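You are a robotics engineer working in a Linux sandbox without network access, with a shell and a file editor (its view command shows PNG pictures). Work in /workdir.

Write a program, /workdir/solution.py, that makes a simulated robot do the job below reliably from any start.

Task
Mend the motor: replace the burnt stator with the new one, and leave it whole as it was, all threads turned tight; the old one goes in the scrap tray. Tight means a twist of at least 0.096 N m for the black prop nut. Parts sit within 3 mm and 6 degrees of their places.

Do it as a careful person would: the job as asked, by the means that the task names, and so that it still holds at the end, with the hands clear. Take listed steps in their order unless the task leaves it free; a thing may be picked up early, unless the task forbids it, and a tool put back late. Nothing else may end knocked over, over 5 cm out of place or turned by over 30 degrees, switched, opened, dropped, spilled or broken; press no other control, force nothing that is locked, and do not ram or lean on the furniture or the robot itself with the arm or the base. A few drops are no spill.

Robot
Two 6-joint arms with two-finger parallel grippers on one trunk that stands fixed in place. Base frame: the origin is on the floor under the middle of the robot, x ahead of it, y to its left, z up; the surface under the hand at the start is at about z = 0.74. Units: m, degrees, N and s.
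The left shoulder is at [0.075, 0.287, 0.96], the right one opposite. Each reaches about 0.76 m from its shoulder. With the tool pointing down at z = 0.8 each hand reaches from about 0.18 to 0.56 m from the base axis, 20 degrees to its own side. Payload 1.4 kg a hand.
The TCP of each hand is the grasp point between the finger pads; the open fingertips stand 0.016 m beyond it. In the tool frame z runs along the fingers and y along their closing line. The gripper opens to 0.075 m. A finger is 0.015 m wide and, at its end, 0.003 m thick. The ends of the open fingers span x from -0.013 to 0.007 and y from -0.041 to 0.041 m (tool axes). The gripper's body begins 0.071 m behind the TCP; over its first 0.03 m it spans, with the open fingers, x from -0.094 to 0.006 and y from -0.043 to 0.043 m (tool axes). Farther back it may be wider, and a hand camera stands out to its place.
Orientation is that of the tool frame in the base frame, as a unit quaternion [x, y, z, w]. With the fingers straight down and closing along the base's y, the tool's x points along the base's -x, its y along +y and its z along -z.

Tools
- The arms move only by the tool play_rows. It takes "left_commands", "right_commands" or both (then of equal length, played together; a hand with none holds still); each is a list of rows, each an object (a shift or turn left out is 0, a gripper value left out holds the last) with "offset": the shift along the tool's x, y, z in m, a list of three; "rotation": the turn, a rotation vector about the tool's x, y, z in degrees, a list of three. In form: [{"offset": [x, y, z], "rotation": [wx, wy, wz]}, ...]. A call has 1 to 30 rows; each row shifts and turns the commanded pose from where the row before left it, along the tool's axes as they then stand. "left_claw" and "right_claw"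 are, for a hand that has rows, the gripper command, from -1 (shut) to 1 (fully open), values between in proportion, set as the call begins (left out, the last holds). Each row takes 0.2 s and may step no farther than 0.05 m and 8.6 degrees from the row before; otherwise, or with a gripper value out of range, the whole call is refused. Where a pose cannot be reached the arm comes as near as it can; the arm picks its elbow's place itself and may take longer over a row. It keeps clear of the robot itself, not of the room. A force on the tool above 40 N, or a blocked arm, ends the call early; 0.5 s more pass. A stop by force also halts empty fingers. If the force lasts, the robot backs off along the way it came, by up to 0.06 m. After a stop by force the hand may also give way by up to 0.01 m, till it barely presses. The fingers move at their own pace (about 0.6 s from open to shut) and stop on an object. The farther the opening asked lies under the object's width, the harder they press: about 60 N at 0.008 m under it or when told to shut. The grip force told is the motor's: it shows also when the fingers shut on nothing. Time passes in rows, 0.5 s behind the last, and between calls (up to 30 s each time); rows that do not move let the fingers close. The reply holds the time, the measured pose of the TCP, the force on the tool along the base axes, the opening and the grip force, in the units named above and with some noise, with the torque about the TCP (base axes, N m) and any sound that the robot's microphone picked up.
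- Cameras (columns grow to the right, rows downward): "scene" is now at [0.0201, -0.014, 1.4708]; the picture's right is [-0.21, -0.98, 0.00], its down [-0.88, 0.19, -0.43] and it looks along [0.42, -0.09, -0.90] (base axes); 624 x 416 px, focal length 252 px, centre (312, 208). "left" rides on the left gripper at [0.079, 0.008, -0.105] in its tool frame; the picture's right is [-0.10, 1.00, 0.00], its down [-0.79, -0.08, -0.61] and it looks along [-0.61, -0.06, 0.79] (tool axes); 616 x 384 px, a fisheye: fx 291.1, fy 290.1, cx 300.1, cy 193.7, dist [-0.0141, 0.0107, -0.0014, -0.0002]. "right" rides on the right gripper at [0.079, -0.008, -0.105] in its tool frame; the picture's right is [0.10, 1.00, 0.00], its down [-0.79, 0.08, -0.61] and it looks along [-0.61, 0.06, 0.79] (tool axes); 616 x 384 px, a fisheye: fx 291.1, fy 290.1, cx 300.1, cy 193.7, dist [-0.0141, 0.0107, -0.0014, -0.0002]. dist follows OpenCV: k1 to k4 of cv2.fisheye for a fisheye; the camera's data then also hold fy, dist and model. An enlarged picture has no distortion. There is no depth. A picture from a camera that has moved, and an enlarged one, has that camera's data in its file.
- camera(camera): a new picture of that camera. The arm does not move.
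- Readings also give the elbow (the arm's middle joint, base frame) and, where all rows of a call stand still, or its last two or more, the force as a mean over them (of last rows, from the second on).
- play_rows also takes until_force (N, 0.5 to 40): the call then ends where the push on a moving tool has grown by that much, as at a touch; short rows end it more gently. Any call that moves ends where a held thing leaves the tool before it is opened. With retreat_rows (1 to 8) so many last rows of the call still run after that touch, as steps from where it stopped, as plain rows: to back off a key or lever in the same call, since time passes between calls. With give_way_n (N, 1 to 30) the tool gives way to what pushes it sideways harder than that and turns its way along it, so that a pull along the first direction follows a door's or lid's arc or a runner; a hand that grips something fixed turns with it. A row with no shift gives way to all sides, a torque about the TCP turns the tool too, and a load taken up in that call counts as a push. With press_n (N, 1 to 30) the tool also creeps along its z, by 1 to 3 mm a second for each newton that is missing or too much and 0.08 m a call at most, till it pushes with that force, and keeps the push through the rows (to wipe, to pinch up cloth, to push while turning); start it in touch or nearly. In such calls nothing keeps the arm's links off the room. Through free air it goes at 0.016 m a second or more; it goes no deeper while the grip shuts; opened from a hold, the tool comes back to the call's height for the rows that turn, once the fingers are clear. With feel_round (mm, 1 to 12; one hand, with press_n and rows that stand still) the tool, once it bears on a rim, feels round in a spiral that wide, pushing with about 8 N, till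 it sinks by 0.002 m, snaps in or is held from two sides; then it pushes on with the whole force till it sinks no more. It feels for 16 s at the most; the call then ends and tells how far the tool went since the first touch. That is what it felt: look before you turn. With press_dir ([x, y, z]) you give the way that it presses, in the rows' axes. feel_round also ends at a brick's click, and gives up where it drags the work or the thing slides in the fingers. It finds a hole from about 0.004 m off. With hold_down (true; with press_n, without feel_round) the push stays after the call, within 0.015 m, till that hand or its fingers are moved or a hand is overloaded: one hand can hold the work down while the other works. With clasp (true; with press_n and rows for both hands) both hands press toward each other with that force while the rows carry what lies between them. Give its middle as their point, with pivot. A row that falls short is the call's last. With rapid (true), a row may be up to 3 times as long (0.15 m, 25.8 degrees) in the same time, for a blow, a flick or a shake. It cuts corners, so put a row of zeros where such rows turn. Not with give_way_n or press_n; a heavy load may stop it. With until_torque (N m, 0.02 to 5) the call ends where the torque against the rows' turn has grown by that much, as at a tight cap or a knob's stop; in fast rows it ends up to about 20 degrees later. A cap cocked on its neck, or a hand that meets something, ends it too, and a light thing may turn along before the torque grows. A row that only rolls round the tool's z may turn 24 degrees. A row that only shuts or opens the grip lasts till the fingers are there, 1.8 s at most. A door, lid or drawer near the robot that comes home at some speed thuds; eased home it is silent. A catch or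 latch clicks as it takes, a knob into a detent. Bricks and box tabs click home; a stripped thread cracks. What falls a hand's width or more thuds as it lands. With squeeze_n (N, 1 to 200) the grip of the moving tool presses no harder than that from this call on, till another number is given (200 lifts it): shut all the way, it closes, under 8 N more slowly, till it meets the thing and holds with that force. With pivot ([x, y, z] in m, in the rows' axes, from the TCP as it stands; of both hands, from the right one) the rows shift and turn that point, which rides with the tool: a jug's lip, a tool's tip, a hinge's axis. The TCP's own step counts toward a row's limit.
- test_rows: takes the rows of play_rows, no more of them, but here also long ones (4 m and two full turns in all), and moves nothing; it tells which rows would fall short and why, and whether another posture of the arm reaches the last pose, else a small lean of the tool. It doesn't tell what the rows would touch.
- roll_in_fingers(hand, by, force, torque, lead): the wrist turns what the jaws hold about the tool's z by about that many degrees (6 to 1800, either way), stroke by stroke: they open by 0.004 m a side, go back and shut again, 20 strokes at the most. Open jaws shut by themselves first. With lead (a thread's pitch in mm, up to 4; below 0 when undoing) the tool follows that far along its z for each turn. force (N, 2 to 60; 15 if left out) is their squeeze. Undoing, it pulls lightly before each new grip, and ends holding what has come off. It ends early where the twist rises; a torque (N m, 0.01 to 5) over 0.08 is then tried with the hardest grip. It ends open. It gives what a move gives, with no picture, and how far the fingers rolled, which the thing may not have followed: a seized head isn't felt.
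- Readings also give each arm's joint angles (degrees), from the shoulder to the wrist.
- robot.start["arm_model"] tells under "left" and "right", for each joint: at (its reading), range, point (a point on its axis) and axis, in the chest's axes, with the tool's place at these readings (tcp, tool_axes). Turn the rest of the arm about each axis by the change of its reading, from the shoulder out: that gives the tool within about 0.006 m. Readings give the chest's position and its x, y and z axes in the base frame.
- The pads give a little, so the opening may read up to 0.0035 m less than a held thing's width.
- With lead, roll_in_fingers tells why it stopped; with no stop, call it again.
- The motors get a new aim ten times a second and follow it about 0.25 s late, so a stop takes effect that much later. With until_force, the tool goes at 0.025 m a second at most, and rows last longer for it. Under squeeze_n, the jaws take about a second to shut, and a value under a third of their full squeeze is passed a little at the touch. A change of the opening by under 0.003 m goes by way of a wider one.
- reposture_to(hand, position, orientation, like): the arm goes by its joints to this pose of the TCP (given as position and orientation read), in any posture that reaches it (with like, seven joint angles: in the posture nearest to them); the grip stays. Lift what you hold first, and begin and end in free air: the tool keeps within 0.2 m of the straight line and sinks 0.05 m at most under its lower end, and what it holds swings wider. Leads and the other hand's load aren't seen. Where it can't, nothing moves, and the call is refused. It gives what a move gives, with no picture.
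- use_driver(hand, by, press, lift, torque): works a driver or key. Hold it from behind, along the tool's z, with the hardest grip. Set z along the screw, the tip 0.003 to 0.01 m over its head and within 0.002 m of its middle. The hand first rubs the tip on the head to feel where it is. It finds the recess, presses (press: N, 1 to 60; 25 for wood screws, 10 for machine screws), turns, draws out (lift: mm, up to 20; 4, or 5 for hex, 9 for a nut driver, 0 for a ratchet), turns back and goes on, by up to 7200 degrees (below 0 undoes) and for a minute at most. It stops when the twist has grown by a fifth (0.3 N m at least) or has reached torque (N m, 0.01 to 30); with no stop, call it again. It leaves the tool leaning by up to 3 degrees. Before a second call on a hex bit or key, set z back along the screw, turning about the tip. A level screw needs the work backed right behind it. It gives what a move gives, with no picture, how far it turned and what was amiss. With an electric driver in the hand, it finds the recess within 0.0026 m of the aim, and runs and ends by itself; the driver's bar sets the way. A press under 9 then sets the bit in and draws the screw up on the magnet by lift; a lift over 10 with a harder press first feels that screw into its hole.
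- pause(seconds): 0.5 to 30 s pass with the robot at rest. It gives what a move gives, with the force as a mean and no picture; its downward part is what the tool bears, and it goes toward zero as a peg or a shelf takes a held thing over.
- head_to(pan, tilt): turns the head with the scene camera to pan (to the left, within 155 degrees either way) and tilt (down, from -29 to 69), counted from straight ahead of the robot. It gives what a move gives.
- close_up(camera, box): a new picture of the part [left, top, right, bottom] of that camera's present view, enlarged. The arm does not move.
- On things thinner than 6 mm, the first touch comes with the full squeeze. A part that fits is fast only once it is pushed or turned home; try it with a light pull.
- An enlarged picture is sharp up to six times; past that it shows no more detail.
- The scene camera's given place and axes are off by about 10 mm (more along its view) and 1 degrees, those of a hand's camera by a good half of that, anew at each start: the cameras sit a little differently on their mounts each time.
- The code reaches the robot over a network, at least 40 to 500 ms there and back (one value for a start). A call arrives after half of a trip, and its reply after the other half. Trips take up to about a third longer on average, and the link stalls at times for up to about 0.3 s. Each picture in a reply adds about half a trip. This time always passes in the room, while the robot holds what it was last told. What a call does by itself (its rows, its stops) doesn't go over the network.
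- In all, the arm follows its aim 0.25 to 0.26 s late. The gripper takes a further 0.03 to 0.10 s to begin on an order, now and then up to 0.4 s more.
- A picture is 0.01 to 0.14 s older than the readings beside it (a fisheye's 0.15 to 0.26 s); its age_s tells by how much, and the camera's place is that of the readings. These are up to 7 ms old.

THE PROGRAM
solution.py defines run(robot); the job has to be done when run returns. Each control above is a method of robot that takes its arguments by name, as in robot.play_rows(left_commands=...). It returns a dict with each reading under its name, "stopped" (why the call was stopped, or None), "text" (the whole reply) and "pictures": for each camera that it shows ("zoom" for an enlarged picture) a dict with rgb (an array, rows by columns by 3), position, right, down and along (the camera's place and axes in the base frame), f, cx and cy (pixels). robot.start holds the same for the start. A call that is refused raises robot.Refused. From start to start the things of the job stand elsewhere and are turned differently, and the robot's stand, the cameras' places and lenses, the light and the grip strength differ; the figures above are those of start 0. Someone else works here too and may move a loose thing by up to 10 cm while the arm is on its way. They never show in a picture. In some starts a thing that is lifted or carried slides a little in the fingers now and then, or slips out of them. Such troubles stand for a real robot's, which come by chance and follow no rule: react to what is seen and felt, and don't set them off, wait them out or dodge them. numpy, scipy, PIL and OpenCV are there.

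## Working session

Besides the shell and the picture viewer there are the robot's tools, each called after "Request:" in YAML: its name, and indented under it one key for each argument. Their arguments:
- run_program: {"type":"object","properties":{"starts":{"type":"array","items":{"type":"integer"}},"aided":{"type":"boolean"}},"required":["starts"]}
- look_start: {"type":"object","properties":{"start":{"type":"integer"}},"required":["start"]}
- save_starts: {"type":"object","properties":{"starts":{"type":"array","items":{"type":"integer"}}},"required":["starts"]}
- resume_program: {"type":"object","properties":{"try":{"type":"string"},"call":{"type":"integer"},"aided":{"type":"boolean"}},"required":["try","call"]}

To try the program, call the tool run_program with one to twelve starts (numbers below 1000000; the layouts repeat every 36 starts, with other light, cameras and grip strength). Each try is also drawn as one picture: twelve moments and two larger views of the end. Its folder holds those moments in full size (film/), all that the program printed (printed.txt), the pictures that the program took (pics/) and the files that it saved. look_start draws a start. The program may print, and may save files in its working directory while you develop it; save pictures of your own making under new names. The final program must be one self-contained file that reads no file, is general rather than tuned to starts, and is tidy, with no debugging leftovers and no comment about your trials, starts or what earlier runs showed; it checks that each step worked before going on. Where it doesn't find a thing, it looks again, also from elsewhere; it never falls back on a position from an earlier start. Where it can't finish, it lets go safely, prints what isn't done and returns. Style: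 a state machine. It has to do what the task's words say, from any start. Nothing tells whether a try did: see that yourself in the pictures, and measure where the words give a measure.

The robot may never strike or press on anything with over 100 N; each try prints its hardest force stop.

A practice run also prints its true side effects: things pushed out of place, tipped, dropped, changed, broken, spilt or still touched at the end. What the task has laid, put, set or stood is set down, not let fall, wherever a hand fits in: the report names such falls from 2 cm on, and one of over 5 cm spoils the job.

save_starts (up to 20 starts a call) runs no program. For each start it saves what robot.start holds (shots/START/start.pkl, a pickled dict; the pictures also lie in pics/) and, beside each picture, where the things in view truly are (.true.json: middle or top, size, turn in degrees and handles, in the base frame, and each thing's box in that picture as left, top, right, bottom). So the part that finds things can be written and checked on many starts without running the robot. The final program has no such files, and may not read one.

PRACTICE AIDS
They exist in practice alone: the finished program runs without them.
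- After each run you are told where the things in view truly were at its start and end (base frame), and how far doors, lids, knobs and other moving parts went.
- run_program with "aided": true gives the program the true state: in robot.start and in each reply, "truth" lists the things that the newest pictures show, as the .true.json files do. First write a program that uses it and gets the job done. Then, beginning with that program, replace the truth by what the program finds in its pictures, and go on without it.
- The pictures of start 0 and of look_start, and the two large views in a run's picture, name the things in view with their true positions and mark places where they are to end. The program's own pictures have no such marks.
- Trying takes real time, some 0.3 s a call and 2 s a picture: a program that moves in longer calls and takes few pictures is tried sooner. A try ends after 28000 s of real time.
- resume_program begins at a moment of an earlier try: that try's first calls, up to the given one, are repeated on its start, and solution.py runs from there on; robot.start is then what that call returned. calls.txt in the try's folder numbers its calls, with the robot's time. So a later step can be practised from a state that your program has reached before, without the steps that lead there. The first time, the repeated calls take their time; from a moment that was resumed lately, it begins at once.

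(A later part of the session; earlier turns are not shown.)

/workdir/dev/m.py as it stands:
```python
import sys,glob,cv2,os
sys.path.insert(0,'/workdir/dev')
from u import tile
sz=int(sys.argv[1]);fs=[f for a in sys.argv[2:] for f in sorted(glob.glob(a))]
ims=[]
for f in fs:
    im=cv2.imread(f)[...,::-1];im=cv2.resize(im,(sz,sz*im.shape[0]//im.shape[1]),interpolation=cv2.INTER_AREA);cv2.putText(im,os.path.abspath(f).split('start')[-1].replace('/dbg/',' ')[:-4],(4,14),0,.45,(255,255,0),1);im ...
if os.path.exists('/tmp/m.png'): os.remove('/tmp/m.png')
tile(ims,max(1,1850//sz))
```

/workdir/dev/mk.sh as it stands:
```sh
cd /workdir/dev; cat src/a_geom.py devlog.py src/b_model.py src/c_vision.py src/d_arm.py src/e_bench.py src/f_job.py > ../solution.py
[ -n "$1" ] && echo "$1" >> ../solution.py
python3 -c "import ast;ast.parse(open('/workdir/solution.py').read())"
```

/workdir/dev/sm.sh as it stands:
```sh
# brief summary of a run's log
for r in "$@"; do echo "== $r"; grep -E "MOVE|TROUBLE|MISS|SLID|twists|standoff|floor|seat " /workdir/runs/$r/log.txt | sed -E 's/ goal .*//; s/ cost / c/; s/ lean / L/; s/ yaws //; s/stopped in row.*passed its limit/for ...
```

```bash
cd /workdir/dev; cp ../solution.py final_v1.py; rm -rf src_v3; cp -r src src_v3; sh mk.sh 'DEV_TROUBLES=8'
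```

```text
(no output)
```

Request:
run_program:
  starts: [39,40,42,19,20,21,23,24,26,27]
  aided: true

```text
start 39: the program ran to its end; ended at 1403 s after 736 calls; force stops 0; side effects: none; picture: runs/032_start39/film.png
truly, at the start (base frame, m): motor test stand middle [0.447, -0.038, 0.798], turned -147.0 degrees; stator middle [0.255, -0.132, 0.748], turned 35.0 degrees; motor bell middle [0.447, -0.038, 0.805], turned -147.0 degrees; long propeller middle [0.447, -0.038, 0.821], turned -57.0 degrees; orange collar middle [0.447, -0.038, 0.83], turned -147.0 degrees; black prop nut middle [0.447, -0.038, 0.841], turned -147.0 degrees; red spinner middle [0.447, -0.038, 0.858], turned -147.0 degrees; burnt stator middle [0.447, -0.038, 0.794], turned -147.0 degrees; scrap top [0.554, 0.09, 0.744], turned -135.0 degrees; motor leaflet middle [0.544, -0.24, 0.873], turned -143.0 degrees; scrap tray middle [0.554, 0.09, 0.752], turned -135.0 degrees; red motor arm middle [0.34, -0.47, 0.76], turned -45.0 degrees
truly, at the end (base frame, m): motor test stand middle [0.447, -0.038, 0.798], turned -147.0 degrees; stator middle [0.447, -0.038, 0.794], turned -57.0 degrees; motor bell middle [0.447, -0.038, 0.805], turned -146.0 degrees; long propeller middle [0.447, -0.038, 0.821], turned -57.0 degrees; orange collar middle [0.447, -0.038, 0.83], turned -147.0 degrees; black prop nut middle [0.447, -0.038, 0.841], turned -98.0 degrees; red spinner middle [0.447, -0.038, 0.858], turned -147.0 degrees; burnt stator middle [0.551, 0.09, 0.752], turned -120.0 degrees; scrap top [0.554, 0.09, 0.744], turned -135.0 degrees; silver motor arm middle [0.296, -0.514, 0.76], turned -45.0 degrees; red motor arm middle [0.34, -0.47, 0.76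], turned -45.0 degrees; silver motor arm middle [0.252, -0.557, 0.76], turned -45.0 degrees; red motor arm middle [0.208, -0.601, 0.76], turned -45.0 degrees; blue flight controller middle [0.439, -0.577, 0.744], turned -135.0 degrees; green canopy middle [0.389, -0.641, 0.75], turned -135.0 degrees; motor leaflet middle [0.544, -0.24, 0.873], turned -143.0 degrees
The motor is mended, and the burnt stator lies in the scrap tray.

start 40: the program ran to its end; ended at 1182 s after 726 calls; force stops 0; side effects: none; picture: runs/032_start40/film.png
truly, at the start (base frame, m): motor test stand middle [0.491, -0.136, 0.798], turned -116.0 degrees; stator middle [0.376, -0.014, 0.748], turned 26.0 degrees; motor bell middle [0.491, -0.136, 0.805], turned -116.0 degrees; long propeller middle [0.491, -0.136, 0.821], turned -26.0 degrees; orange collar middle [0.491, -0.136, 0.83], turned -116.0 degrees; black prop nut middle [0.491, -0.136, 0.841], turned -116.0 degrees; red spinner middle [0.491, -0.136, 0.858], turned -116.0 degrees; burnt stator middle [0.491, -0.136, 0.794], turned -116.0 degrees; scrap top [0.554, 0.09, 0.744], turned -135.0 degrees; red motor arm middle [0.34, -0.47, 0.76], turned -45.0 degrees; motor leaflet middle [0.648, -0.32, 0.873], turned -122.0 degrees; scrap tray middle [0.554, 0.09, 0.752], turned -135.0 degrees; silver motor arm middle [0.296, -0.514, 0.76], turned -45.0 degrees; silver motor arm middle [0.252, -0.557, 0.76], turned -45.0 degrees
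truly, at the end (base frame, m): motor test stand middle [0.491, -0.136, 0.798], turned -116.0 degrees; stator middle [0.491, -0.136, 0.794], turned 4.0 degrees; motor bell middle [0.492, -0.136, 0.805], turned -116.0 degrees; long propeller middle [0.491, -0.135, 0.821], turned -26.0 degrees; orange collar middle [0.491, -0.136, 0.83], turned -115.0 degrees; black prop nut middle [0.491, -0.136, 0.841], turned -58.0 degrees; red spinner middle [0.491, -0.136, 0.858], turned -117.0 degrees; burnt stator middle [0.55, 0.087, 0.752], turned 0.0 degrees; scrap top [0.554, 0.09, 0.744], turned -135.0 degrees; silver motor arm middle [0.296, -0.514, 0.76], turned -45.0 degrees; red motor arm middle [0.34, -0.47, 0.76], turned -45.0 degrees; silver motor arm middle [0.252, -0.557, 0.76], turned -45.0 degrees; red motor arm middle [0.208, -0.601, 0.76], turned -45.0 degrees; blue flight controller middle [0.438, -0.577, 0.744], turned -135.0 degrees; green canopy middle [0.389, -0.641, 0.75], turned -135.0 degrees; green power board middle [0.329, -0.701, 0.748], turned -135.0 degrees
The motor is mended, and the burnt stator lies in the scrap tray.

start 42: the program ran to its end; ended at 1425 s after 896 calls; force stops 0; side effects: none; picture: runs/032_start42/film.png
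truly, at the start (base frame, m): motor test stand middle [0.475, -0.211, 0.798], turned -173.0 degrees; stator middle [0.519, 0.037, 0.748], turned -133.0 degrees; motor bell middle [0.475, -0.211, 0.805], turned -173.0 degrees; long propeller middle [0.475, -0.211, 0.821], turned -83.0 degrees; black prop nut middle [0.475, -0.211, 0.841], turned -173.0 degrees; red spinner middle [0.475, -0.211, 0.858], turned -173.0 degrees; burnt stator middle [0.475, -0.211, 0.794], turned -173.0 degrees; scrap top [0.608, -0.047, 0.744], turned -170.0 degrees; red motor arm middle [0.41, -0.47, 0.76], turned -45.0 degrees; silver motor arm middle [0.367, -0.514, 0.76], turned -45.0 degrees; silver motor arm middle [0.323, -0.557, 0.76], turned -45.0 degrees; red motor arm middle [0.279, -0.601, 0.76], turned -45.0 degrees; blue flight controller middle [0.509, -0.577, 0.744], turned -135.0 degrees; scrap tray middle [0.608, -0.047, 0.752], turned -170.0 degrees; motor leaflet middle [0.72, -0.312, 0.873], turned -137.0 degrees; green canopy middle [0.46, -0.641, 0.75], turned -135.0 degrees
truly, at the end (base frame, m): motor test stand middle [0.475, -0.211, 0.798], turned -173.0 degrees; stator middle [0.475, -0.211, 0.794], turned -114.0 degrees; motor bell middle [0.476, -0.211, 0.805], turned -173.0 degrees; long propeller middle [0.476, -0.212, 0.821], turned -83.0 degrees; orange collar middle [0.475, -0.212, 0.83], turned -172.0 degrees; black prop nut middle [0.475, -0.211, 0.841], turned -76.0 degrees; red spinner middle [0.475, -0.211, 0.858], turned -173.0 degrees; burnt stator middle [0.601, -0.053, 0.752], turned -140.0 degrees; scrap top [0.608, -0.047, 0.744], turned -170.0 degrees; silver motor arm middle [0.323, -0.557, 0.76], turned -45.0 degrees; silver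 motor arm middle [0.367, -0.514, 0.76], turned -45.0 degrees; red motor arm middle [0.279, -0.601, 0.76], turned -45.0 degrees; red motor arm middle [0.41, -0.47, 0.76], turned -45.0 degrees; green canopy middle [0.46, -0.641, 0.75], turned -135.0 degrees; blue flight controller middle [0.509, -0.577, 0.744], turned -135.0 degrees; green power board middle [0.4, -0.701, 0.748], turned -135.0 degrees
lay_down: the scrap tray doesn't show where it was
lay_down: the right arm stopped: stopped in row 19 (right hand): the arm was blocked; the commanded pose is now the measured one
lay_down: the place meant for the burnt stator isn't bare
pick_up: the new stator doesn't show where it was
put_on: the spinner wasn't heard to snap on
The motor is mended, and the burnt stator lies in the scrap tray.

start 19: the program ran to its end; ended at 1281 s after 713 calls; force stops 0; side effects: none; picture: runs/032_start19/film.png
truly, at the start (base frame, m): motor test stand middle [0.434, -0.021, 0.798], turned -179.0 degrees; stator middle [0.556, -0.07, 0.748], turned 98.0 degrees; motor bell middle [0.434, -0.021, 0.805], turned -179.0 degrees; long propeller middle [0.434, -0.021, 0.821], turned -89.0 degrees; orange collar middle [0.434, -0.021, 0.83], turned -179.0 degrees; black prop nut middle [0.434, -0.021, 0.841], turned -179.0 degrees; red spinner middle [0.434, -0.021, 0.858], turned -179.0 degrees; burnt stator middle [0.434, -0.021, 0.794], turned -179.0 degrees; scrap top [0.554, 0.09, 0.744], turned -135.0 degrees; scrap tray middle [0.554, 0.09, 0.752], turned -135.0 degrees
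truly, at the end (base frame, m): motor test stand middle [0.434, -0.021, 0.798], turned -179.0 degrees; stator middle [0.434, -0.022, 0.794], turned 120.0 degrees; motor bell middle [0.434, -0.021, 0.805], turned -180.0 degrees; long propeller middle [0.434, -0.022, 0.821], turned -89.0 degrees; orange collar middle [0.434, -0.022, 0.83], turned -179.0 degrees; black prop nut middle [0.434, -0.021, 0.841], turned -82.0 degrees; red spinner middle [0.434, -0.021, 0.858], turned -179.0 degrees; burnt stator middle [0.55, 0.088, 0.752], turned -60.0 degrees; scrap top [0.554, 0.09, 0.744], turned -135.0 degrees; silver motor arm middle [0.296, -0.514, 0.76], turned -45.0 degrees; red motor arm middle [0.34, -0.47, 0.76], turned -45.0 degrees; silver motor arm middle [0.252, -0.557, 0.76], turned -45.0 degrees; red motor arm middle [0.208, -0.601, 0.76], turned -45.0 degrees; blue flight controller middle [0.438, -0.577, 0.744], turned -135.0 degrees; green canopy middle [0.389, -0.641, 0.75], turned -135.0 degrees; green power board middle [0.329, -0.701, 0.748], turned -135.0 degrees
The motor is mended, and the burnt stator lies in the scrap tray.

start 20: the program ran to its end; ended at 1226 s after 683 calls; force stops 0; side effects: none; picture: runs/032_start20/film.png
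truly, at the start (base frame, m): motor test stand middle [0.44, -0.105, 0.798], turned -139.0 degrees; stator middle [0.277, -0.204, 0.748], turned -43.0 degrees; motor bell middle [0.44, -0.105, 0.805], turned -139.0 degrees; long propeller middle [0.44, -0.105, 0.821], turned -49.0 degrees; orange collar middle [0.44, -0.105, 0.83], turned -139.0 degrees; black prop nut middle [0.44, -0.105, 0.841], turned -139.0 degrees; red spinner middle [0.44, -0.105, 0.858], turned -139.0 degrees; burnt stator middle [0.44, -0.105, 0.794], turned -139.0 degrees; scrap top [0.518, 0.055, 0.744], turned -135.0 degrees; scrap tray middle [0.518, 0.055, 0.752], turned -135.0 degrees; motor leaflet middle [0.576, -0.347, 0.873], turned -114.0 degrees; red motor arm middle [0.304, -0.505, 0.76], turned -45.0 degrees
truly, at the end (base frame, m): motor test stand middle [0.44, -0.105, 0.798], turned -139.0 degrees; stator middle [0.44, -0.106, 0.794], turned 11.0 degrees; motor bell middle [0.441, -0.106, 0.805], turned -139.0 degrees; long propeller middle [0.44, -0.106, 0.821], turned -49.0 degrees; orange collar middle [0.44, -0.105, 0.83], turned -139.0 degrees; black prop nut middle [0.44, -0.105, 0.841], turned -75.0 degrees; red spinner middle [0.44, -0.105, 0.858], turned -138.0 degrees; burnt stator middle [0.516, 0.052, 0.752], turned -135.0 degrees; scrap top [0.519, 0.055, 0.744], turned -135.0 degrees; red motor arm middle [0.304, -0.505, 0.76], turned -45.0 degrees; silver motor arm middle [0.261, -0.549, 0.76], turned -45.0 degrees; silver motor arm middle [0.217, -0.593, 0.76], turned -45.0 degrees; red motor arm middle [0.173, -0.637, 0.76], turned -45.0 degrees; blue flight controller middle [0.403, -0.612, 0.744], turned -135.0 degrees; motor leaflet middle [0.576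, -0.347, 0.873], turned -114.0 degrees; green canopy middle [0.354, -0.676, 0.75], turned -135.0 degrees
The motor is mended, and the burnt stator lies in the scrap tray.

start 21: the program ran to its end; ended at 1116 s after 683 calls; force stops 0; side effects: none; picture: runs/032_start21/film.png
truly, at the start (base frame, m): motor test stand middle [0.419, -0.088, 0.798], turned 168.0 degrees; stator middle [0.325, -0.215, 0.748], turned -110.0 degrees; motor bell middle [0.419, -0.088, 0.805], turned 168.0 degrees; long propeller middle [0.419, -0.088, 0.821], turned -102.0 degrees; orange collar middle [0.419, -0.088, 0.83], turned 168.0 degrees; black prop nut middle [0.419, -0.088, 0.841], turned 168.0 degrees; red spinner middle [0.419, -0.088, 0.858], turned 168.0 degrees; burnt stator middle [0.419, -0.088, 0.794], turned 168.0 degrees; scrap top [0.554, 0.019, 0.744], turned -135.0 degrees; motor leaflet middle [0.595, -0.287, 0.873], turned -137.0 degrees; scrap tray middle [0.554, 0.019, 0.752], turned -135.0 degrees
truly, at the end (base frame, m): motor test stand middle [0.419, -0.088, 0.798], turned 168.0 degrees; stator middle [0.419, -0.088, 0.794], turned -42.0 degrees; motor bell middle [0.419, -0.088, 0.805], turned 168.0 degrees; long propeller middle [0.419, -0.088, 0.821], turned -102.0 degrees; orange collar middle [0.419, -0.088, 0.83], turned 169.0 degrees; black prop nut middle [0.419, -0.088, 0.841], turned -87.0 degrees; red spinner middle [0.419, -0.088, 0.858], turned 167.0 degrees; burnt stator middle [0.545, 0.015, 0.752], turned 165.0 degrees; scrap top [0.554, 0.019, 0.744], turned -135.0 degrees; red motor arm middle [0.34, -0.54, 0.76], turned -45.0 degrees; silver motor arm middle [0.296, -0.584, 0.76], turned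 -45.0 degrees; silver motor arm middle [0.252, -0.628, 0.76], turned -45.0 degrees; red motor arm middle [0.208, -0.672, 0.76], turned -45.0 degrees; blue flight controller middle [0.439, -0.648, 0.744], turned -135.0 degrees; motor leaflet middle [0.595, -0.287, 0.873], turned -137.0 degrees; green canopy middle [0.389, -0.711, 0.75], turned -135.0 degrees
pick_up: the new stator doesn't show where it was
pick_up: the fingers met something on their way down beside the new stator
pick_up: the fingers met something on their way down beside the new stator
pick_up: the fingers met something on their way down beside the new stator
The motor is mended, and the burnt stator lies in the scrap tray.

start 23: the program ran to its end; ended at 1182 s after 690 calls; force stops 0; side effects: none; picture: runs/032_start23/film.png
truly, at the start (base frame, m): motor test stand middle [0.349, -0.085, 0.798], turned -97.0 degrees; stator middle [0.467, -0.148, 0.748], turned -104.0 degrees; motor bell middle [0.349, -0.085, 0.805], turned -97.0 degrees; long propeller middle [0.349, -0.085, 0.821], turned -7.0 degrees; orange collar middle [0.349, -0.085, 0.83], turned -97.0 degrees; black prop nut middle [0.349, -0.085, 0.841], turned -97.0 degrees; red spinner middle [0.349, -0.085, 0.858], turned -97.0 degrees; burnt stator middle [0.349, -0.085, 0.794], turned -97.0 degrees; scrap top [0.483, 0.019, 0.744], turned -135.0 degrees; motor leaflet middle [0.54, -0.311, 0.873], turned -128.0 degrees; scrap tray middle [0.483, 0.019, 0.752], turned -135.0 degrees
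truly, at the end (base frame, m): motor test stand middle [0.349, -0.085, 0.798], turned -97.0 degrees; stator middle [0.349, -0.085, 0.794], turned -7.0 degrees; motor bell middle [0.349, -0.085, 0.805], turned -97.0 degrees; long propeller middle [0.349, -0.085, 0.821], turned -7.0 degrees; orange collar middle [0.349, -0.085, 0.83], turned -97.0 degrees; black prop nut middle [0.349, -0.085, 0.841], turned -8.0 degrees; red spinner middle [0.349, -0.085, 0.858], turned -95.0 degrees; burnt stator middle [0.482, 0.018, 0.752], turned -105.0 degrees; scrap top [0.483, 0.019, 0.744], turned -135.0 degrees; red motor arm middle [0.269, -0.54, 0.76], turned -45.0 degrees; silver motor arm middle [0.225, -0.584, 0.76], turned -45.0 degrees; silver motor arm middle [0.181, -0.628, 0.76], turned -45.0 degrees; motor leaflet middle [0.54, -0.311, 0.873], turned -128.0 degrees; blue flight controller middle [0.368, -0.648, 0.744], turned -135.0 degrees; red motor arm middle [0.138, -0.672, 0.76], turned -45.0 degrees; green canopy middle [0.318, -0.711, 0.75], turned -135.0 degrees
The motor is mended, and the burnt stator lies in the scrap tray.

start 24: the program ran to its end; ended at 1133 s after 666 calls; force stops 0; side effects: none; picture: runs/032_start24/film.png
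truly, at the start (base frame, m): motor test stand middle [0.4, -0.145, 0.798], turned -115.0 degrees; stator middle [0.235, -0.132, 0.748], turned 54.0 degrees; motor bell middle [0.4, -0.145, 0.805], turned -115.0 degrees; long propeller middle [0.4, -0.145, 0.821], turned -25.0 degrees; orange collar middle [0.4, -0.145, 0.83], turned -115.0 degrees; black prop nut middle [0.4, -0.145, 0.841], turned -115.0 degrees; red spinner middle [0.4, -0.145, 0.858], turned -115.0 degrees; burnt stator middle [0.4, -0.145, 0.794], turned -115.0 degrees; scrap top [0.483, 0.019, 0.744], turned -135.0 degrees; scrap tray middle [0.483, 0.019, 0.752], turned -135.0 degrees; motor leaflet middle [0.615, -0.303, 0.873], turned -134.0 degrees; red motor arm middle [0.269, -0.54, 0.76], turned -45.0 degrees
truly, at the end (base frame, m): motor test stand middle [0.4, -0.145, 0.798], turned -115.0 degrees; stator middle [0.4, -0.145, 0.794], turned -25.0 degrees; motor bell middle [0.401, -0.145, 0.805], turned -116.0 degrees; long propeller middle [0.4, -0.145, 0.821], turned -25.0 degrees; orange collar middle [0.4, -0.145, 0.83], turned -115.0 degrees; black prop nut middle [0.4, -0.145, 0.841], turned 3.0 degrees; red spinner middle [0.4, -0.145, 0.858], turned -113.0 degrees; burnt stator middle [0.48, 0.016, 0.752], turned -105.0 degrees; scrap top [0.483, 0.019, 0.744], turned -135.0 degrees; red motor arm middle [0.269, -0.54, 0.76], turned -45.0 degrees; silver motor arm middle [0.225, -0.584, 0.76], turned -45.0 degrees; silver motor arm middle [0.181, -0.628, 0.76], turned -45.0 degrees; red motor arm middle [0.137, -0.672, 0.76], turned -45.0 degrees; blue flight controller middle [0.368, -0.648, 0.744], turned -135.0 degrees; green canopy middle [0.318, -0.711, 0.75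], turned -135.0 degrees; scrap tray middle [0.483, 0.019, 0.752], turned -135.0 degrees
pick_up: the fingers met something on their way down beside the new stator
pick_up: the right arm stopped: the pose is out of reach
pick_up: the fingers met something on their way down beside the new stator
The motor is mended, and the burnt stator lies in the scrap tray.

start 26: the program ran to its end; ended at 613 s after 328 calls; force stops 0; side effects: none; picture: runs/032_start26/film.png
truly, at the start (base frame, m): motor test stand middle [0.394, -0.062, 0.798], turned 178.0 degrees; stator middle [0.272, -0.119, 0.748], turned -82.0 degrees; motor bell middle [0.394, -0.062, 0.805], turned 178.0 degrees; long propeller middle [0.394, -0.062, 0.821], turned -92.0 degrees; orange collar middle [0.394, -0.062, 0.83], turned 178.0 degrees; black prop nut middle [0.394, -0.062, 0.841], turned 178.0 degrees; red spinner middle [0.394, -0.062, 0.858], turned 178.0 degrees; burnt stator middle [0.394, -0.062, 0.794], turned 178.0 degrees; scrap top [0.518, 0.055, 0.744], turned -135.0 degrees; motor leaflet middle [0.579, -0.235, 0.873], turned -143.0 degrees; scrap tray middle [0.518, 0.055, 0.752], turned -135.0 degrees; red motor arm middle [0.304, -0.505, 0.76], turned -45.0 degrees
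truly, at the end (base frame, m): motor test stand middle [0.395, -0.062, 0.798], turned 178.0 degrees; stator middle [0.186, -0.151, 0.748], turned -81.0 degrees; motor bell middle [0.283, -0.069, 0.751], turned -77.0 degrees; long propeller middle [0.317, -0.169, 0.745], turned -81.0 degrees; orange collar middle [0.288, -0.332, 0.744], turned 119.0 degrees; black prop nut middle [0.279, -0.235, 0.746], turned -129.0 degrees; red spinner middle [0.372, 0.032, 0.75], turned -151.0 degrees; burnt stator middle [0.516, 0.051, 0.752], turned -165.0 degrees; scrap top [0.518, 0.055, 0.744], turned -135.0 degrees; motor leaflet middle [0.579, -0.235, 0.873], turned -143.0 degrees; scrap tray middle [0.518, 0.055, 0.752], turned -135.0 degrees; red motor arm middle [0.304, -0.505, 0.76], turned -45.0 degrees; silver motor arm middle [0.261, -0.549, 0.76], turned -45.0 degrees
pick_up: the new stator doesn't show where it was
pick_up: the new stator doesn't show where it was
survey: the right arm stopped: the pose is out of reach
pick_up: the new stator doesn't show where it was
the right arm goes on from where it stopped: it found no way there; nothing moved
pick_up: the right arm stopped: the pose is out of reach
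the right arm goes on from where it stopped: it found no way there; nothing moved
survey: the right arm stopped: the pose is out of reach
survey: the right arm stopped: the pose is out of reach
pick_up: the new stator doesn't show where it was

start 27: the program ran to its end; ended at 1134 s after 665 calls; force stops 0; side effects: none; picture: runs/032_start27/film.png
truly, at the start (base frame, m): motor test stand middle [0.433, -0.272, 0.798], turned -142.0 degrees; stator middle [0.272, -0.223, 0.748], turned 97.0 degrees; motor bell middle [0.433, -0.272, 0.805], turned -142.0 degrees; long propeller middle [0.433, -0.272, 0.821], turned -52.0 degrees; orange collar middle [0.433, -0.272, 0.83], turned -142.0 degrees; black prop nut middle [0.433, -0.272, 0.841], turned -142.0 degrees; red spinner middle [0.433, -0.272, 0.858], turned -142.0 degrees; burnt stator middle [0.433, -0.272, 0.794], turned -142.0 degrees; scrap top [0.518, -0.105, 0.744], turned -92.0 degrees; red motor arm middle [0.34, -0.54, 0.76], turned -45.0 degrees; silver motor arm middle [0.296, -0.584, 0.76], turned -45.0 degrees; scrap tray middle [0.518, -0.105, 0.752], turned -92.0 degrees; silver motor arm middle [0.252, -0.628, 0.76], turned -45.0 degrees
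truly, at the end (base frame, m): motor test stand middle [0.433, -0.272, 0.798], turned -142.0 degrees; stator middle [0.433, -0.272, 0.794], turned 69.0 degrees; motor bell middle [0.433, -0.272, 0.805], turned -141.0 degrees; long propeller middle [0.434, -0.272, 0.821], turned -53.0 degrees; orange collar middle [0.433, -0.272, 0.83], turned -143.0 degrees; black prop nut middle [0.433, -0.272, 0.841], turned -154.0 degrees; red spinner middle [0.433, -0.272, 0.858], turned -142.0 degrees; burnt stator middle [0.517, -0.104, 0.752], turned -152.0 degrees; scrap top [0.518, -0.105, 0.744], turned -92.0 degrees; red motor arm middle [0.34, -0.54, 0.76], turned -45.0 degrees; silver motor arm middle [0.296, -0.584, 0.76], turned -45.0 degrees; silver motor arm middle [0.252, -0.628, 0.76], turned -45.0 degrees; red motor arm middle [0.208, -0.672, 0.76], turned -45.0 degrees; blue flight controller middle [0.439, -0.648, 0.744], turned -135.0 degrees
pick_up: the new stator doesn't show where it was
The motor is mended, and the burnt stator lies in the scrap tray.
```

```bash
cd /workdir/dev; sh sm.sh 032_start26 032_start42 | cut -c1-260; grep -E "TRUTH stator" ../runs/032_start26/log.txt
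```

```text
== 032_start26

[7] MOVE spinner right c0.53 L-0[29, 60]; floor 2.6;
[37] MOVE prop nut right c0.10 L-0[29, 29]; SLID;
[138] MOVE prop nut right c0.99 L-0[90, 46]; floor -2.2;
[155] MOVE collar right c1.26 L-0[-1, -60]; floor -3.5;
[186] MOVE propeller right c0.76 L5[-1, 10]; floor -2.4;
[218] MOVE bell right c1.21 L10[29, 135]; floor 0.6;
[249] MOVE burnt stator right c1.34 L25[29, 45]; floor 2.5;
[280] MOVE new stator right c0.33 L5[-59, -1];
[282] TROUBLE the new stator doesn't show where it was;
[286] MOVE new stator right c5.58 L-10[13, 119];
[288] TROUBLE the new stator doesn't show where it was;
[290] TROUBLE the right arm stopped: the pose is out of reach;
[294] MOVE new stator right c5.70 L-10[-8, 119];
[296] TROUBLE the new stator doesn't show where it was;
[314] MOVE new stator right c3.84 L-20[42, 119];
[317] TROUBLE the right arm stopped: the pose is out of reach;
[319] TROUBLE the right arm stopped: the pose is out of reach;
[321] TROUBLE the right arm stopped: the pose is out of reach;
[324] MOVE new stator right c7.81 L-20[-20, 119];
[326] TROUBLE the new stator doesn't show where it was;
== 032_start42

[7] MOVE spinner right c0.40 L5[7, 0]; floor -0.1;
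[39] MOVE prop nut right c0.21 L5[7, 7]; SLID;
[146] MOVE prop nut right c0.40 L6[67, 0]; floor -1.5;
[164] MOVE collar right c0.57 L5[7, 45]; floor -0.8;
[194] MOVE propeller right c0.28 L5[7, 20]; floor -0.3;
[227] MOVE bell right c0.33 L5[7, 0]; floor -0.9;
[258] MOVE burnt stator right c4.88 L5[7, 45]; floor -0.2;
[289] MOVE burnt stator right c2.78 L35[14, 10]; floor -1.2;
[306] TROUBLE the scrap tray doesn't show where it was;
[312] MOVE burnt stator right c0.68 L35[15, 1]; floor -8.8;
[333] MOVE burnt stator right c2.72 L35[0, 39]; floor 0.6;
[356] TROUBLE the right arm stopped: stopped in row 19 (right hand): the arm was blocked; the commanded pose is now the measured one;
[356] MOVE burnt stator right c0.57 L34[-1, -31];
[358] TROUBLE the place meant for the burnt stator isn't bare;
[358] MOVE burnt stator right c0.84 L34[-1, -16]; floor -13.2;
[380] MOVE burnt stator right c3.22 L35[-15, 9]; floor -1.0; floor -0.2;
[418] MOVE new stator left c2.84 L15[-30, -30];
[423] MOVE new stator left c2.80 L15[-30, -30]; floor -2.0; floor -0.6;
[458] MOVE new stator right c0.13 L10[30, 37];
[460] TROUBLE the new stator doesn't show where it was;
[462] MOVE new stator right c0.42 L15[16, 37]; floor -0.9; SLID; seat 0.3; standoff 0.1 yaw -0.4;
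[522] MOVE bell right c0.06 L5[15, 22]; floor -0.1; seat -1.0; standoff -0.0 yaw -0.5;
[564] MOVE propeller right c0.11 L5[20, 7]; floor -2.3; seat 0.5; standoff -0.8 yaw -0.2;
[608] MOVE collar right c0.11 L5[44, 7]; floor 2.9; seat -1.1; standoff -1.5 yaw 0.6; standoff prop yaw -0.4;
[647] MOVE prop nut right c0.19 L5[-14, 52]; floor 0.4; seat -0.8; standoff 6.0 yaw -0.0; standoff prop yaw -0.4;
[691] MOVE prop nut right c0.22 L5[7, 7]; twists [0.24, 0.52]; standoff prop yaw -0.3;
[791] MOVE spinner right c0.10 L5[16, 22]; floor 2.4; seat -2.2;
[827] TROUBLE the spinner wasn't heard to snap on;
[828] MOVE spinner right c0.37 L5[15, 15]; floor -1.4;
[845] MOVE spinner right c0.14 L5[46, 52]; floor 2.4; seat 0.2; standoff -0.1 yaw 0.0; standoff prop yaw -0.4; standoff prop yaw -0.4;
[0]       TRUTH stator [0.272, -0.119] [0.74, 0.756] yaw -82.0 tilt 0
[281]       TRUTH stator [0.193, -0.148] [0.74, 0.756] yaw -82.0 tilt 0
[282]       TRUTH stator [0.191, -0.149] [0.74, 0.756] yaw -82.0 tilt 0
[283]       TRUTH stator [0.186, -0.151] [0.74, 0.756] yaw -81.0 tilt 0
```

```bash
cd /workdir/dev; awk '/^\[279\]/{f=1} f' ../runs/032_start26/log.txt | cut -c1-250 | grep -v "mat shares" | head -120; python3 m.py 400 '../runs/032_start26/dbg/28[28]_new*' '../runs/032_start26/dbg/296_new*' '../runs/032_start26/dbg/31[56]_new*' '../runs/032_start26/dbg/326_new*' '../runs/032_start26/dbg/324_new*'
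```

```text
(no output)
```

View /tmp/m.png

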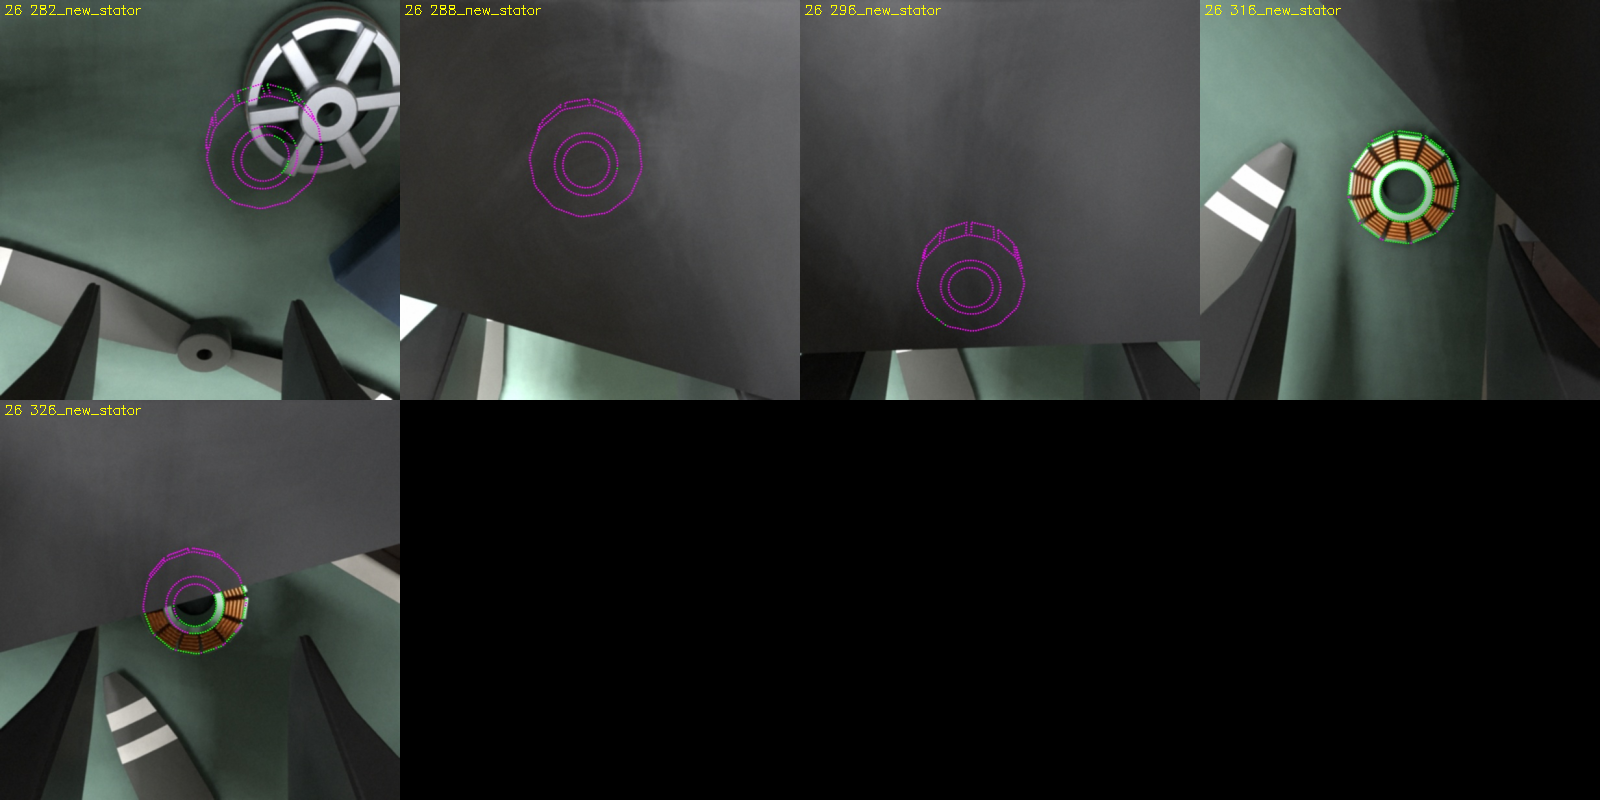

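```bash
cd /workdir/dev; awk '/^\[280\]/{f=1} f' ../runs/032_start26/log.txt | cut -c1-330 | grep -v -E "mat shares|likely|STATE|TRUTH" | head -70
```

```text
[280] MOVE new stator right cost 0.33 lean 5 yaws [-59, -1] goal [ 0.3997 -0.0604  0.786 ] 59
 .281 r 20 {'right_claw': 0.328} t 513.2 p [ 277.  -119.2  799.3] lag [-0.2 -1.2  0.8] [0.4 0.5 0.6] F [-0.13, -0.12, 0.44] Tz 0.02 w 49.6 0.1 
[282] recognise new stator q0.15 c0.00 [282.7 -91.  728.8] d [  5.4  27.1 -11.2] yaw -6.7 tilt 1.6
[282] TROUBLE the new stator doesn't show where it was
 .283 r 18  t 518.0 p [ 223.3 -403.2 1006.5] lag [ 1.5 -1.5 -1.7] [-0.4 -0.2 -0.4] F [-1.35, 0.3, -0.71] Tz -0.01 w 49.6 0.0 
[284] recognise new stator q0.38 c0.14 [ 189.2 -151.6  740.2] d [-0.8 -1.6  0.2] yaw -14.9 tilt 0.1
[284] recognise new stator q0.39 c0.00 [545.5  79.6 759.8] d [23.4 22.3 14.3] yaw -43.7 tilt 0.7
[284] recognise new stator q0.58 c0.00 [392.6 -54.3 766.3] d [33.4 30.3 10.3] yaw -1.6 tilt 0.2
[284] recognise new stator q0.54 c0.00 [392.7 -53.1 768. ] d [ 32.5 -18.6  12. ] yaw -16.7 tilt 0.1
[284] recognise new stator q0.69 c0.00 [414.  -65.5 746.4] d [-25.2  20.7  -9.6] yaw -9.5 tilt 0.2
[284] recognise new stator q0.68 c0.00 [414.3 -61.9 750.5] d [-25.8 -25.8  -5.5] yaw -16.4 tilt 0.2
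 .285 r 17 {'right_claw': -1.0} t 523.9 p [ 307.4 -123.1  930. ] lag [-0.3  2.  -0.3] [ 0.7 -0.2 -0.7] F [-1.52, -0.93, -0.29] Tz -0.01 w 0.0 45.7 
[286] recognise new stator q0.88 c0.32 [ 177.6 -149.2  725.8] d [ -4.9   0.8 -14.2] yaw -16.9 tilt 0.5
[286] MOVE new stator right cost 5.58 lean -10 yaws [13, 119] goal [ 0.3997 -0.0604  0.786 ] 119
 .287 r 14 {'right_claw': 0.328} t 528.8 p [ 181.6 -154.1  799.9] lag [-0.  -4.4  1.8] [-0.2 -0.3  0.7] F [-0.1, -0.29, 0.38] Tz 0.04 w 49.6 0.1 
[288] recognise new stator q0.00 c0.00 [ 166.7 -158.6  735.6] d [-14.8  -8.9  -4.4] yaw -2.1 tilt 0.1
[288] TROUBLE the new stator doesn't show where it was
 .289 r 18  t 530.2 p [ 182.4 -152.1  802.9] lag [ -37.9  250.3 -205.4] [-2.3  8.9 37. ] F [-0.4, 0.9, -0.2] Tz 0.0 w 49.6 0.2 right hand out of reach, approached as far as the arm can: row 1 (row 1: the arm would meet the robot's body; short by 0.014 m and 0.0 degrees)
[290] TROUBLE the right arm stopped: the pose is out of reach
 .291 r 18  t 535.3 p [ 220.5 -399.5 1006.9] lag [-1.1  2.2 -1.3] [-0.7 -0.1 -0.6] F [-0.95, 0.08, -0.39] Tz -0.03 w 49.6 0.0 
 .293 r 17 {'right_claw': -1.0} t 540.2 p [ 306.8 -121.3  930.1] lag [-0.9  3.9 -0.3] [ 0.6 -0.5 -0.7] F [-1.44, -0.77, -0.22] Tz -0.02 w 0.0 45.7 
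[294] recognise new stator q0.80 c0.35 [ 179.3 -149.   730.4] d [-3.2  1.  -9.6] yaw -7.6 tilt 0.1
[294] MOVE new stator right cost 5.70 lean -10 yaws [-8, 119] goal [ 0.3997 -0.0604  0.786 ] 149
 .295 r 17 {'right_claw': 0.328} t 545.8 p [ 182.5 -151.3  799.7] lag [ 0.6 -1.8  1.6] [-0.5 -0.3  0.6] F [0.23, -0.14, 0.68] Tz -0.02 w 49.6 0.0 
[296] recognise new stator q0.02 c0.00 [ 202.9 -158.8  744.6] d [21.  -9.5  4.6] yaw 15.0 tilt 0.1
[296] TROUBLE the new stator doesn't show where it was
 .297 r 18  t 550.5 p [ 224.4 -401.9 1007.7] lag [ 2.7 -0.2 -0.5] [-0.3 -0.2 -0.6] F [-0.79, 0.02, -0.78] Tz 0.02 w 49.6 0.0 
[298] recognise new stator q0.39 c0.14 [ 189.6 -151.3  740.4] d [-0.4 -1.3  0.4] yaw -7.5 tilt 0.1
[298] recognise new stator q0.41 c0.00 [542.5  83.6 759.1] d [20.5 26.3 13.6] yaw -44.1 tilt 0.6
[298] recognise new stator q0.52 c0.00 [393.4 -53.8 765.9] d [34.2 30.8  9.9] yaw 5.7 tilt 0.2
[298] recognise new stator q0.53 c0.00 [394.7 -52.3 767.3] d [ 34.5 -17.7  11.3] yaw -16.8 tilt 0.1
[298] recognise new stator q0.66 c0.00 [413.9 -65.4 746.4] d [-25.2  20.7  -9.6] yaw -9.8 tilt 0.2
[298] recognise new stator q0.67 c0.00 [412.6 -65.2 749.4] d [-27.6 -29.   -6.6] yaw -8.8 tilt 0.1
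 .299 r 17 {'right_claw': -1.0} t 556.5 p [ 310.5 -122.6  930.4] lag [2.8 2.6 0. ] [ 0.6 -0.1 -0.5] F [-1.67, -0.68, -0.32] Tz -0.04 w 0.0 45.3 
[300] recognise new stator q0.73 c0.31 [ 178.5 -149.6  729.7] d [ -4.    0.4 -10.3] yaw -16.2 tilt 0.3
[300] recognise new stator q0.00 c0.00 [520.9  17.6 731.3] d [ -1.2 -39.7 -14.2] yaw -44.2 tilt 0.0
[300] recognise new stator q0.34 c0.00 [334.2 -88.9 751.9] d [-25.   -4.4  -4.1] yaw 6.2 tilt 0.1
[300] recognise new stator q0.32 c0.00 [334.  -26.  755.2] d [-26.1   8.6  -0.8] yaw -16.6 tilt 0.1
[300] recognise new stator q0.27 c0.00 [436.6 -90.2 754.7] d [-2.6 -4.  -1.3] yaw -8.1 tilt 0.2
[300] recognise new stator q0.21 c0.00 [438.4 -88.6 749.5] d [ -1.8 -52.5  -6.5] yaw -0.8 tilt 0.1
 .301 r 16 {'right_claw': -1.0} t 561.4 p [ 309.2 -124.9  929.4] lag [-0.7 -1.8 -0.6] [-0.8  0.1 -0.6] F [1.15, 1.3, 0.33] Tz -0.02 w 0.0 45.7 
[302] recognise new stator q0.67 c0.36 [ 184.6 -142.5  728. ] d [ -5.4   2.5 -12. ] yaw 9.3 tilt 0.3
[302] recognise new stator q0.28 c0.00 [532.7  25.  736.6] d [ 10.7 -32.3  -8.9] yaw -42.8 tilt 0.1
[302] recognise new stator q0.37 c0.00 [389.8 -62.1 769.6] d [30.6 22.5 13.6] yaw -16.4 tilt 0.1
[302] recognise new stator q0.32 c0.00 [387.4 -28.7 766.2] d [27.2  5.9 10.2] yaw -15.4 tilt 0.7
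[302] recognise new stator q0.27 c0.00 [447.4 -91.7 756.8] d [ 8.2 -5.5  0.8] yaw 0.1 tilt 0.3
[302] recognise new stator q0.47 c0.00 [406.4 -42.9 756.4] d [-33.8  -6.7   0.4] yaw 5.4 tilt 0.3
 .303 r 15 {'right_claw': -1.0} t 566.5 p [ 308.7 -122.6  929.4] lag [-3.1 -0.4 -1. ] [-0.2  0.9  1. ] F [1.04, 1.02, 0.23] Tz 0.05 w 0.0 45.3 
[304] recognise new stator q0.30 c0.00 [521.2  21.7 729.2] d [ -0.9 -35.6 -16.3] yaw -43.4 tilt 0.6
[304] recognise new stator q0.27 c0.00 [347.2 -97.1 749.7] d [-12.  -12.5  -6.3] yaw -17.1 tilt 0.3
[304] recognise new stator q0.24 c0.00 [359.4  -3.  770.5] d [-0.8 31.5 14.5] yaw 6.3 tilt 0.2
[304] recognise new stator q0.26 c0.00 [432.3 -51.5 765.4] d [-6.9 34.7  9.4] yaw -10.3 tilt 0.2
[304] recognise new stator q0.47 c0.00 [418.  -48.3 750.9] d [-22.1 -12.2  -5.1] yaw 6.2 tilt 0.5
 .305 r 15 {'right_claw': -1.0} t 571.1 p [ 311.  -122.5  930.1] lag [0.3 1.5 0.1] [ 0.1 -0.   0.8] F [-1.32, -0.64, -0.51] Tz 0.02 w 0.0 45.2 
[306] recognise new stator q0.36 c0.00 [501.5  32.6 723.9] d [-20.6 -24.7 -21.6] yaw -43.6 tilt 0.1
[306] recognise new stator q0.37 c0.00 [387.4 -58.4 764.1] d [28.2 26.2  8.1] yaw -7.7 tilt 0.6
[306] recognise new stator q0.40 c0.00 [388.6 -63.  762. ] d [ 28.4 -28.4   6. ] yaw -15.8 tilt 0.4
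[306] recognise new stator q0.34 c0.00 [430.2 -57.3 758.2] d [-9.  28.8  2.2] yaw 5.3 tilt 0.4
[306] recognise new stator q0.55 c0.00 [410.1 -57.9 747.6] d [-30.1 -21.7  -8.4] yaw -7.6 tilt 0.3
 .307 r 16  t 576.2 p [ 218.9 -401.3 1008. ] lag [-2.7  0.4 -0.2] [-0.7 -0.  -0.6] F [-1.05, 0.37, -1.11] Tz 0.0 w 0.0 45.1 
 .308 l 15 {'left_claw': 1.0} t 579.9 p [293.1  52.6 932.4] lag [-0.3  0.6  2.4] [ 0.5 -0.2  0.6] F [-0.83, 0.97, -0.69] Tz 0.01 w 75.1 0.1 
[310] fingers left 0.89 [-2.2502 -2.3542  8.0397]
[311] sight q1.00 moved [ 6.   8.6 -2.8] turn 2.2 twist 0.0
 .312 l 13 {'left_claw': -1.0} t 584.4 p [287.8  59.2 930.2] lag [ 1.5 -1.2 -0.1] [-0.5 -0.4 -0.5] F [-1.89, 1.78, -0.49] Tz -0.04 w 0.0 43.1 
[313] recognise new stator q0.85 c0.30 [ 192.6 -144.5  739.2] d [ 0.1  0.5 -0.8] yaw -18.4 tilt 0.3
 .314 l 13  t 588.2 p [ 207.5  249.1 1006.8] lag [ 1.7  0.4 -0.4] [ 0.4 -0.4  0.5] F [0.69, -0.12, 0.85] Tz -0.01 w 0.0 42.9 
[314] MOVE new stator right cost 3.84 lean -20 yaws [42, 119] goal [ 0.3997 -0.0604  0.786 ] 89
 .315 r 21 {'right_claw': 0.328} t 594.2 p [ 194.3 -146.8  800.6] lag [ 1.5 -2.8  1.8] [-0.4  0.   0.7] F [-0.08, 0.14, 0.6] Tz 0.01 w 50.0 0.1 
[316] recognise new stator q0.96 c0.35 [ 186.3 -147.9  739.7] d [-6.4 -4.  -0.3] yaw 10.3 tilt 2.7
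 .317 r 7  t 596.1 p [ 191. -149.  782.] lag [ 4.2 -0.8 15.6] [-0.5 -0.   1.5] F [-0.6, -0.2, 0.3] Tz -0.03 w 50.0 0.0 right hand out of reach, approached as far as the arm can: row 4 (row 4: the arm would meet the robot's body; short by 0.006 m and 0.0 degrees)
```

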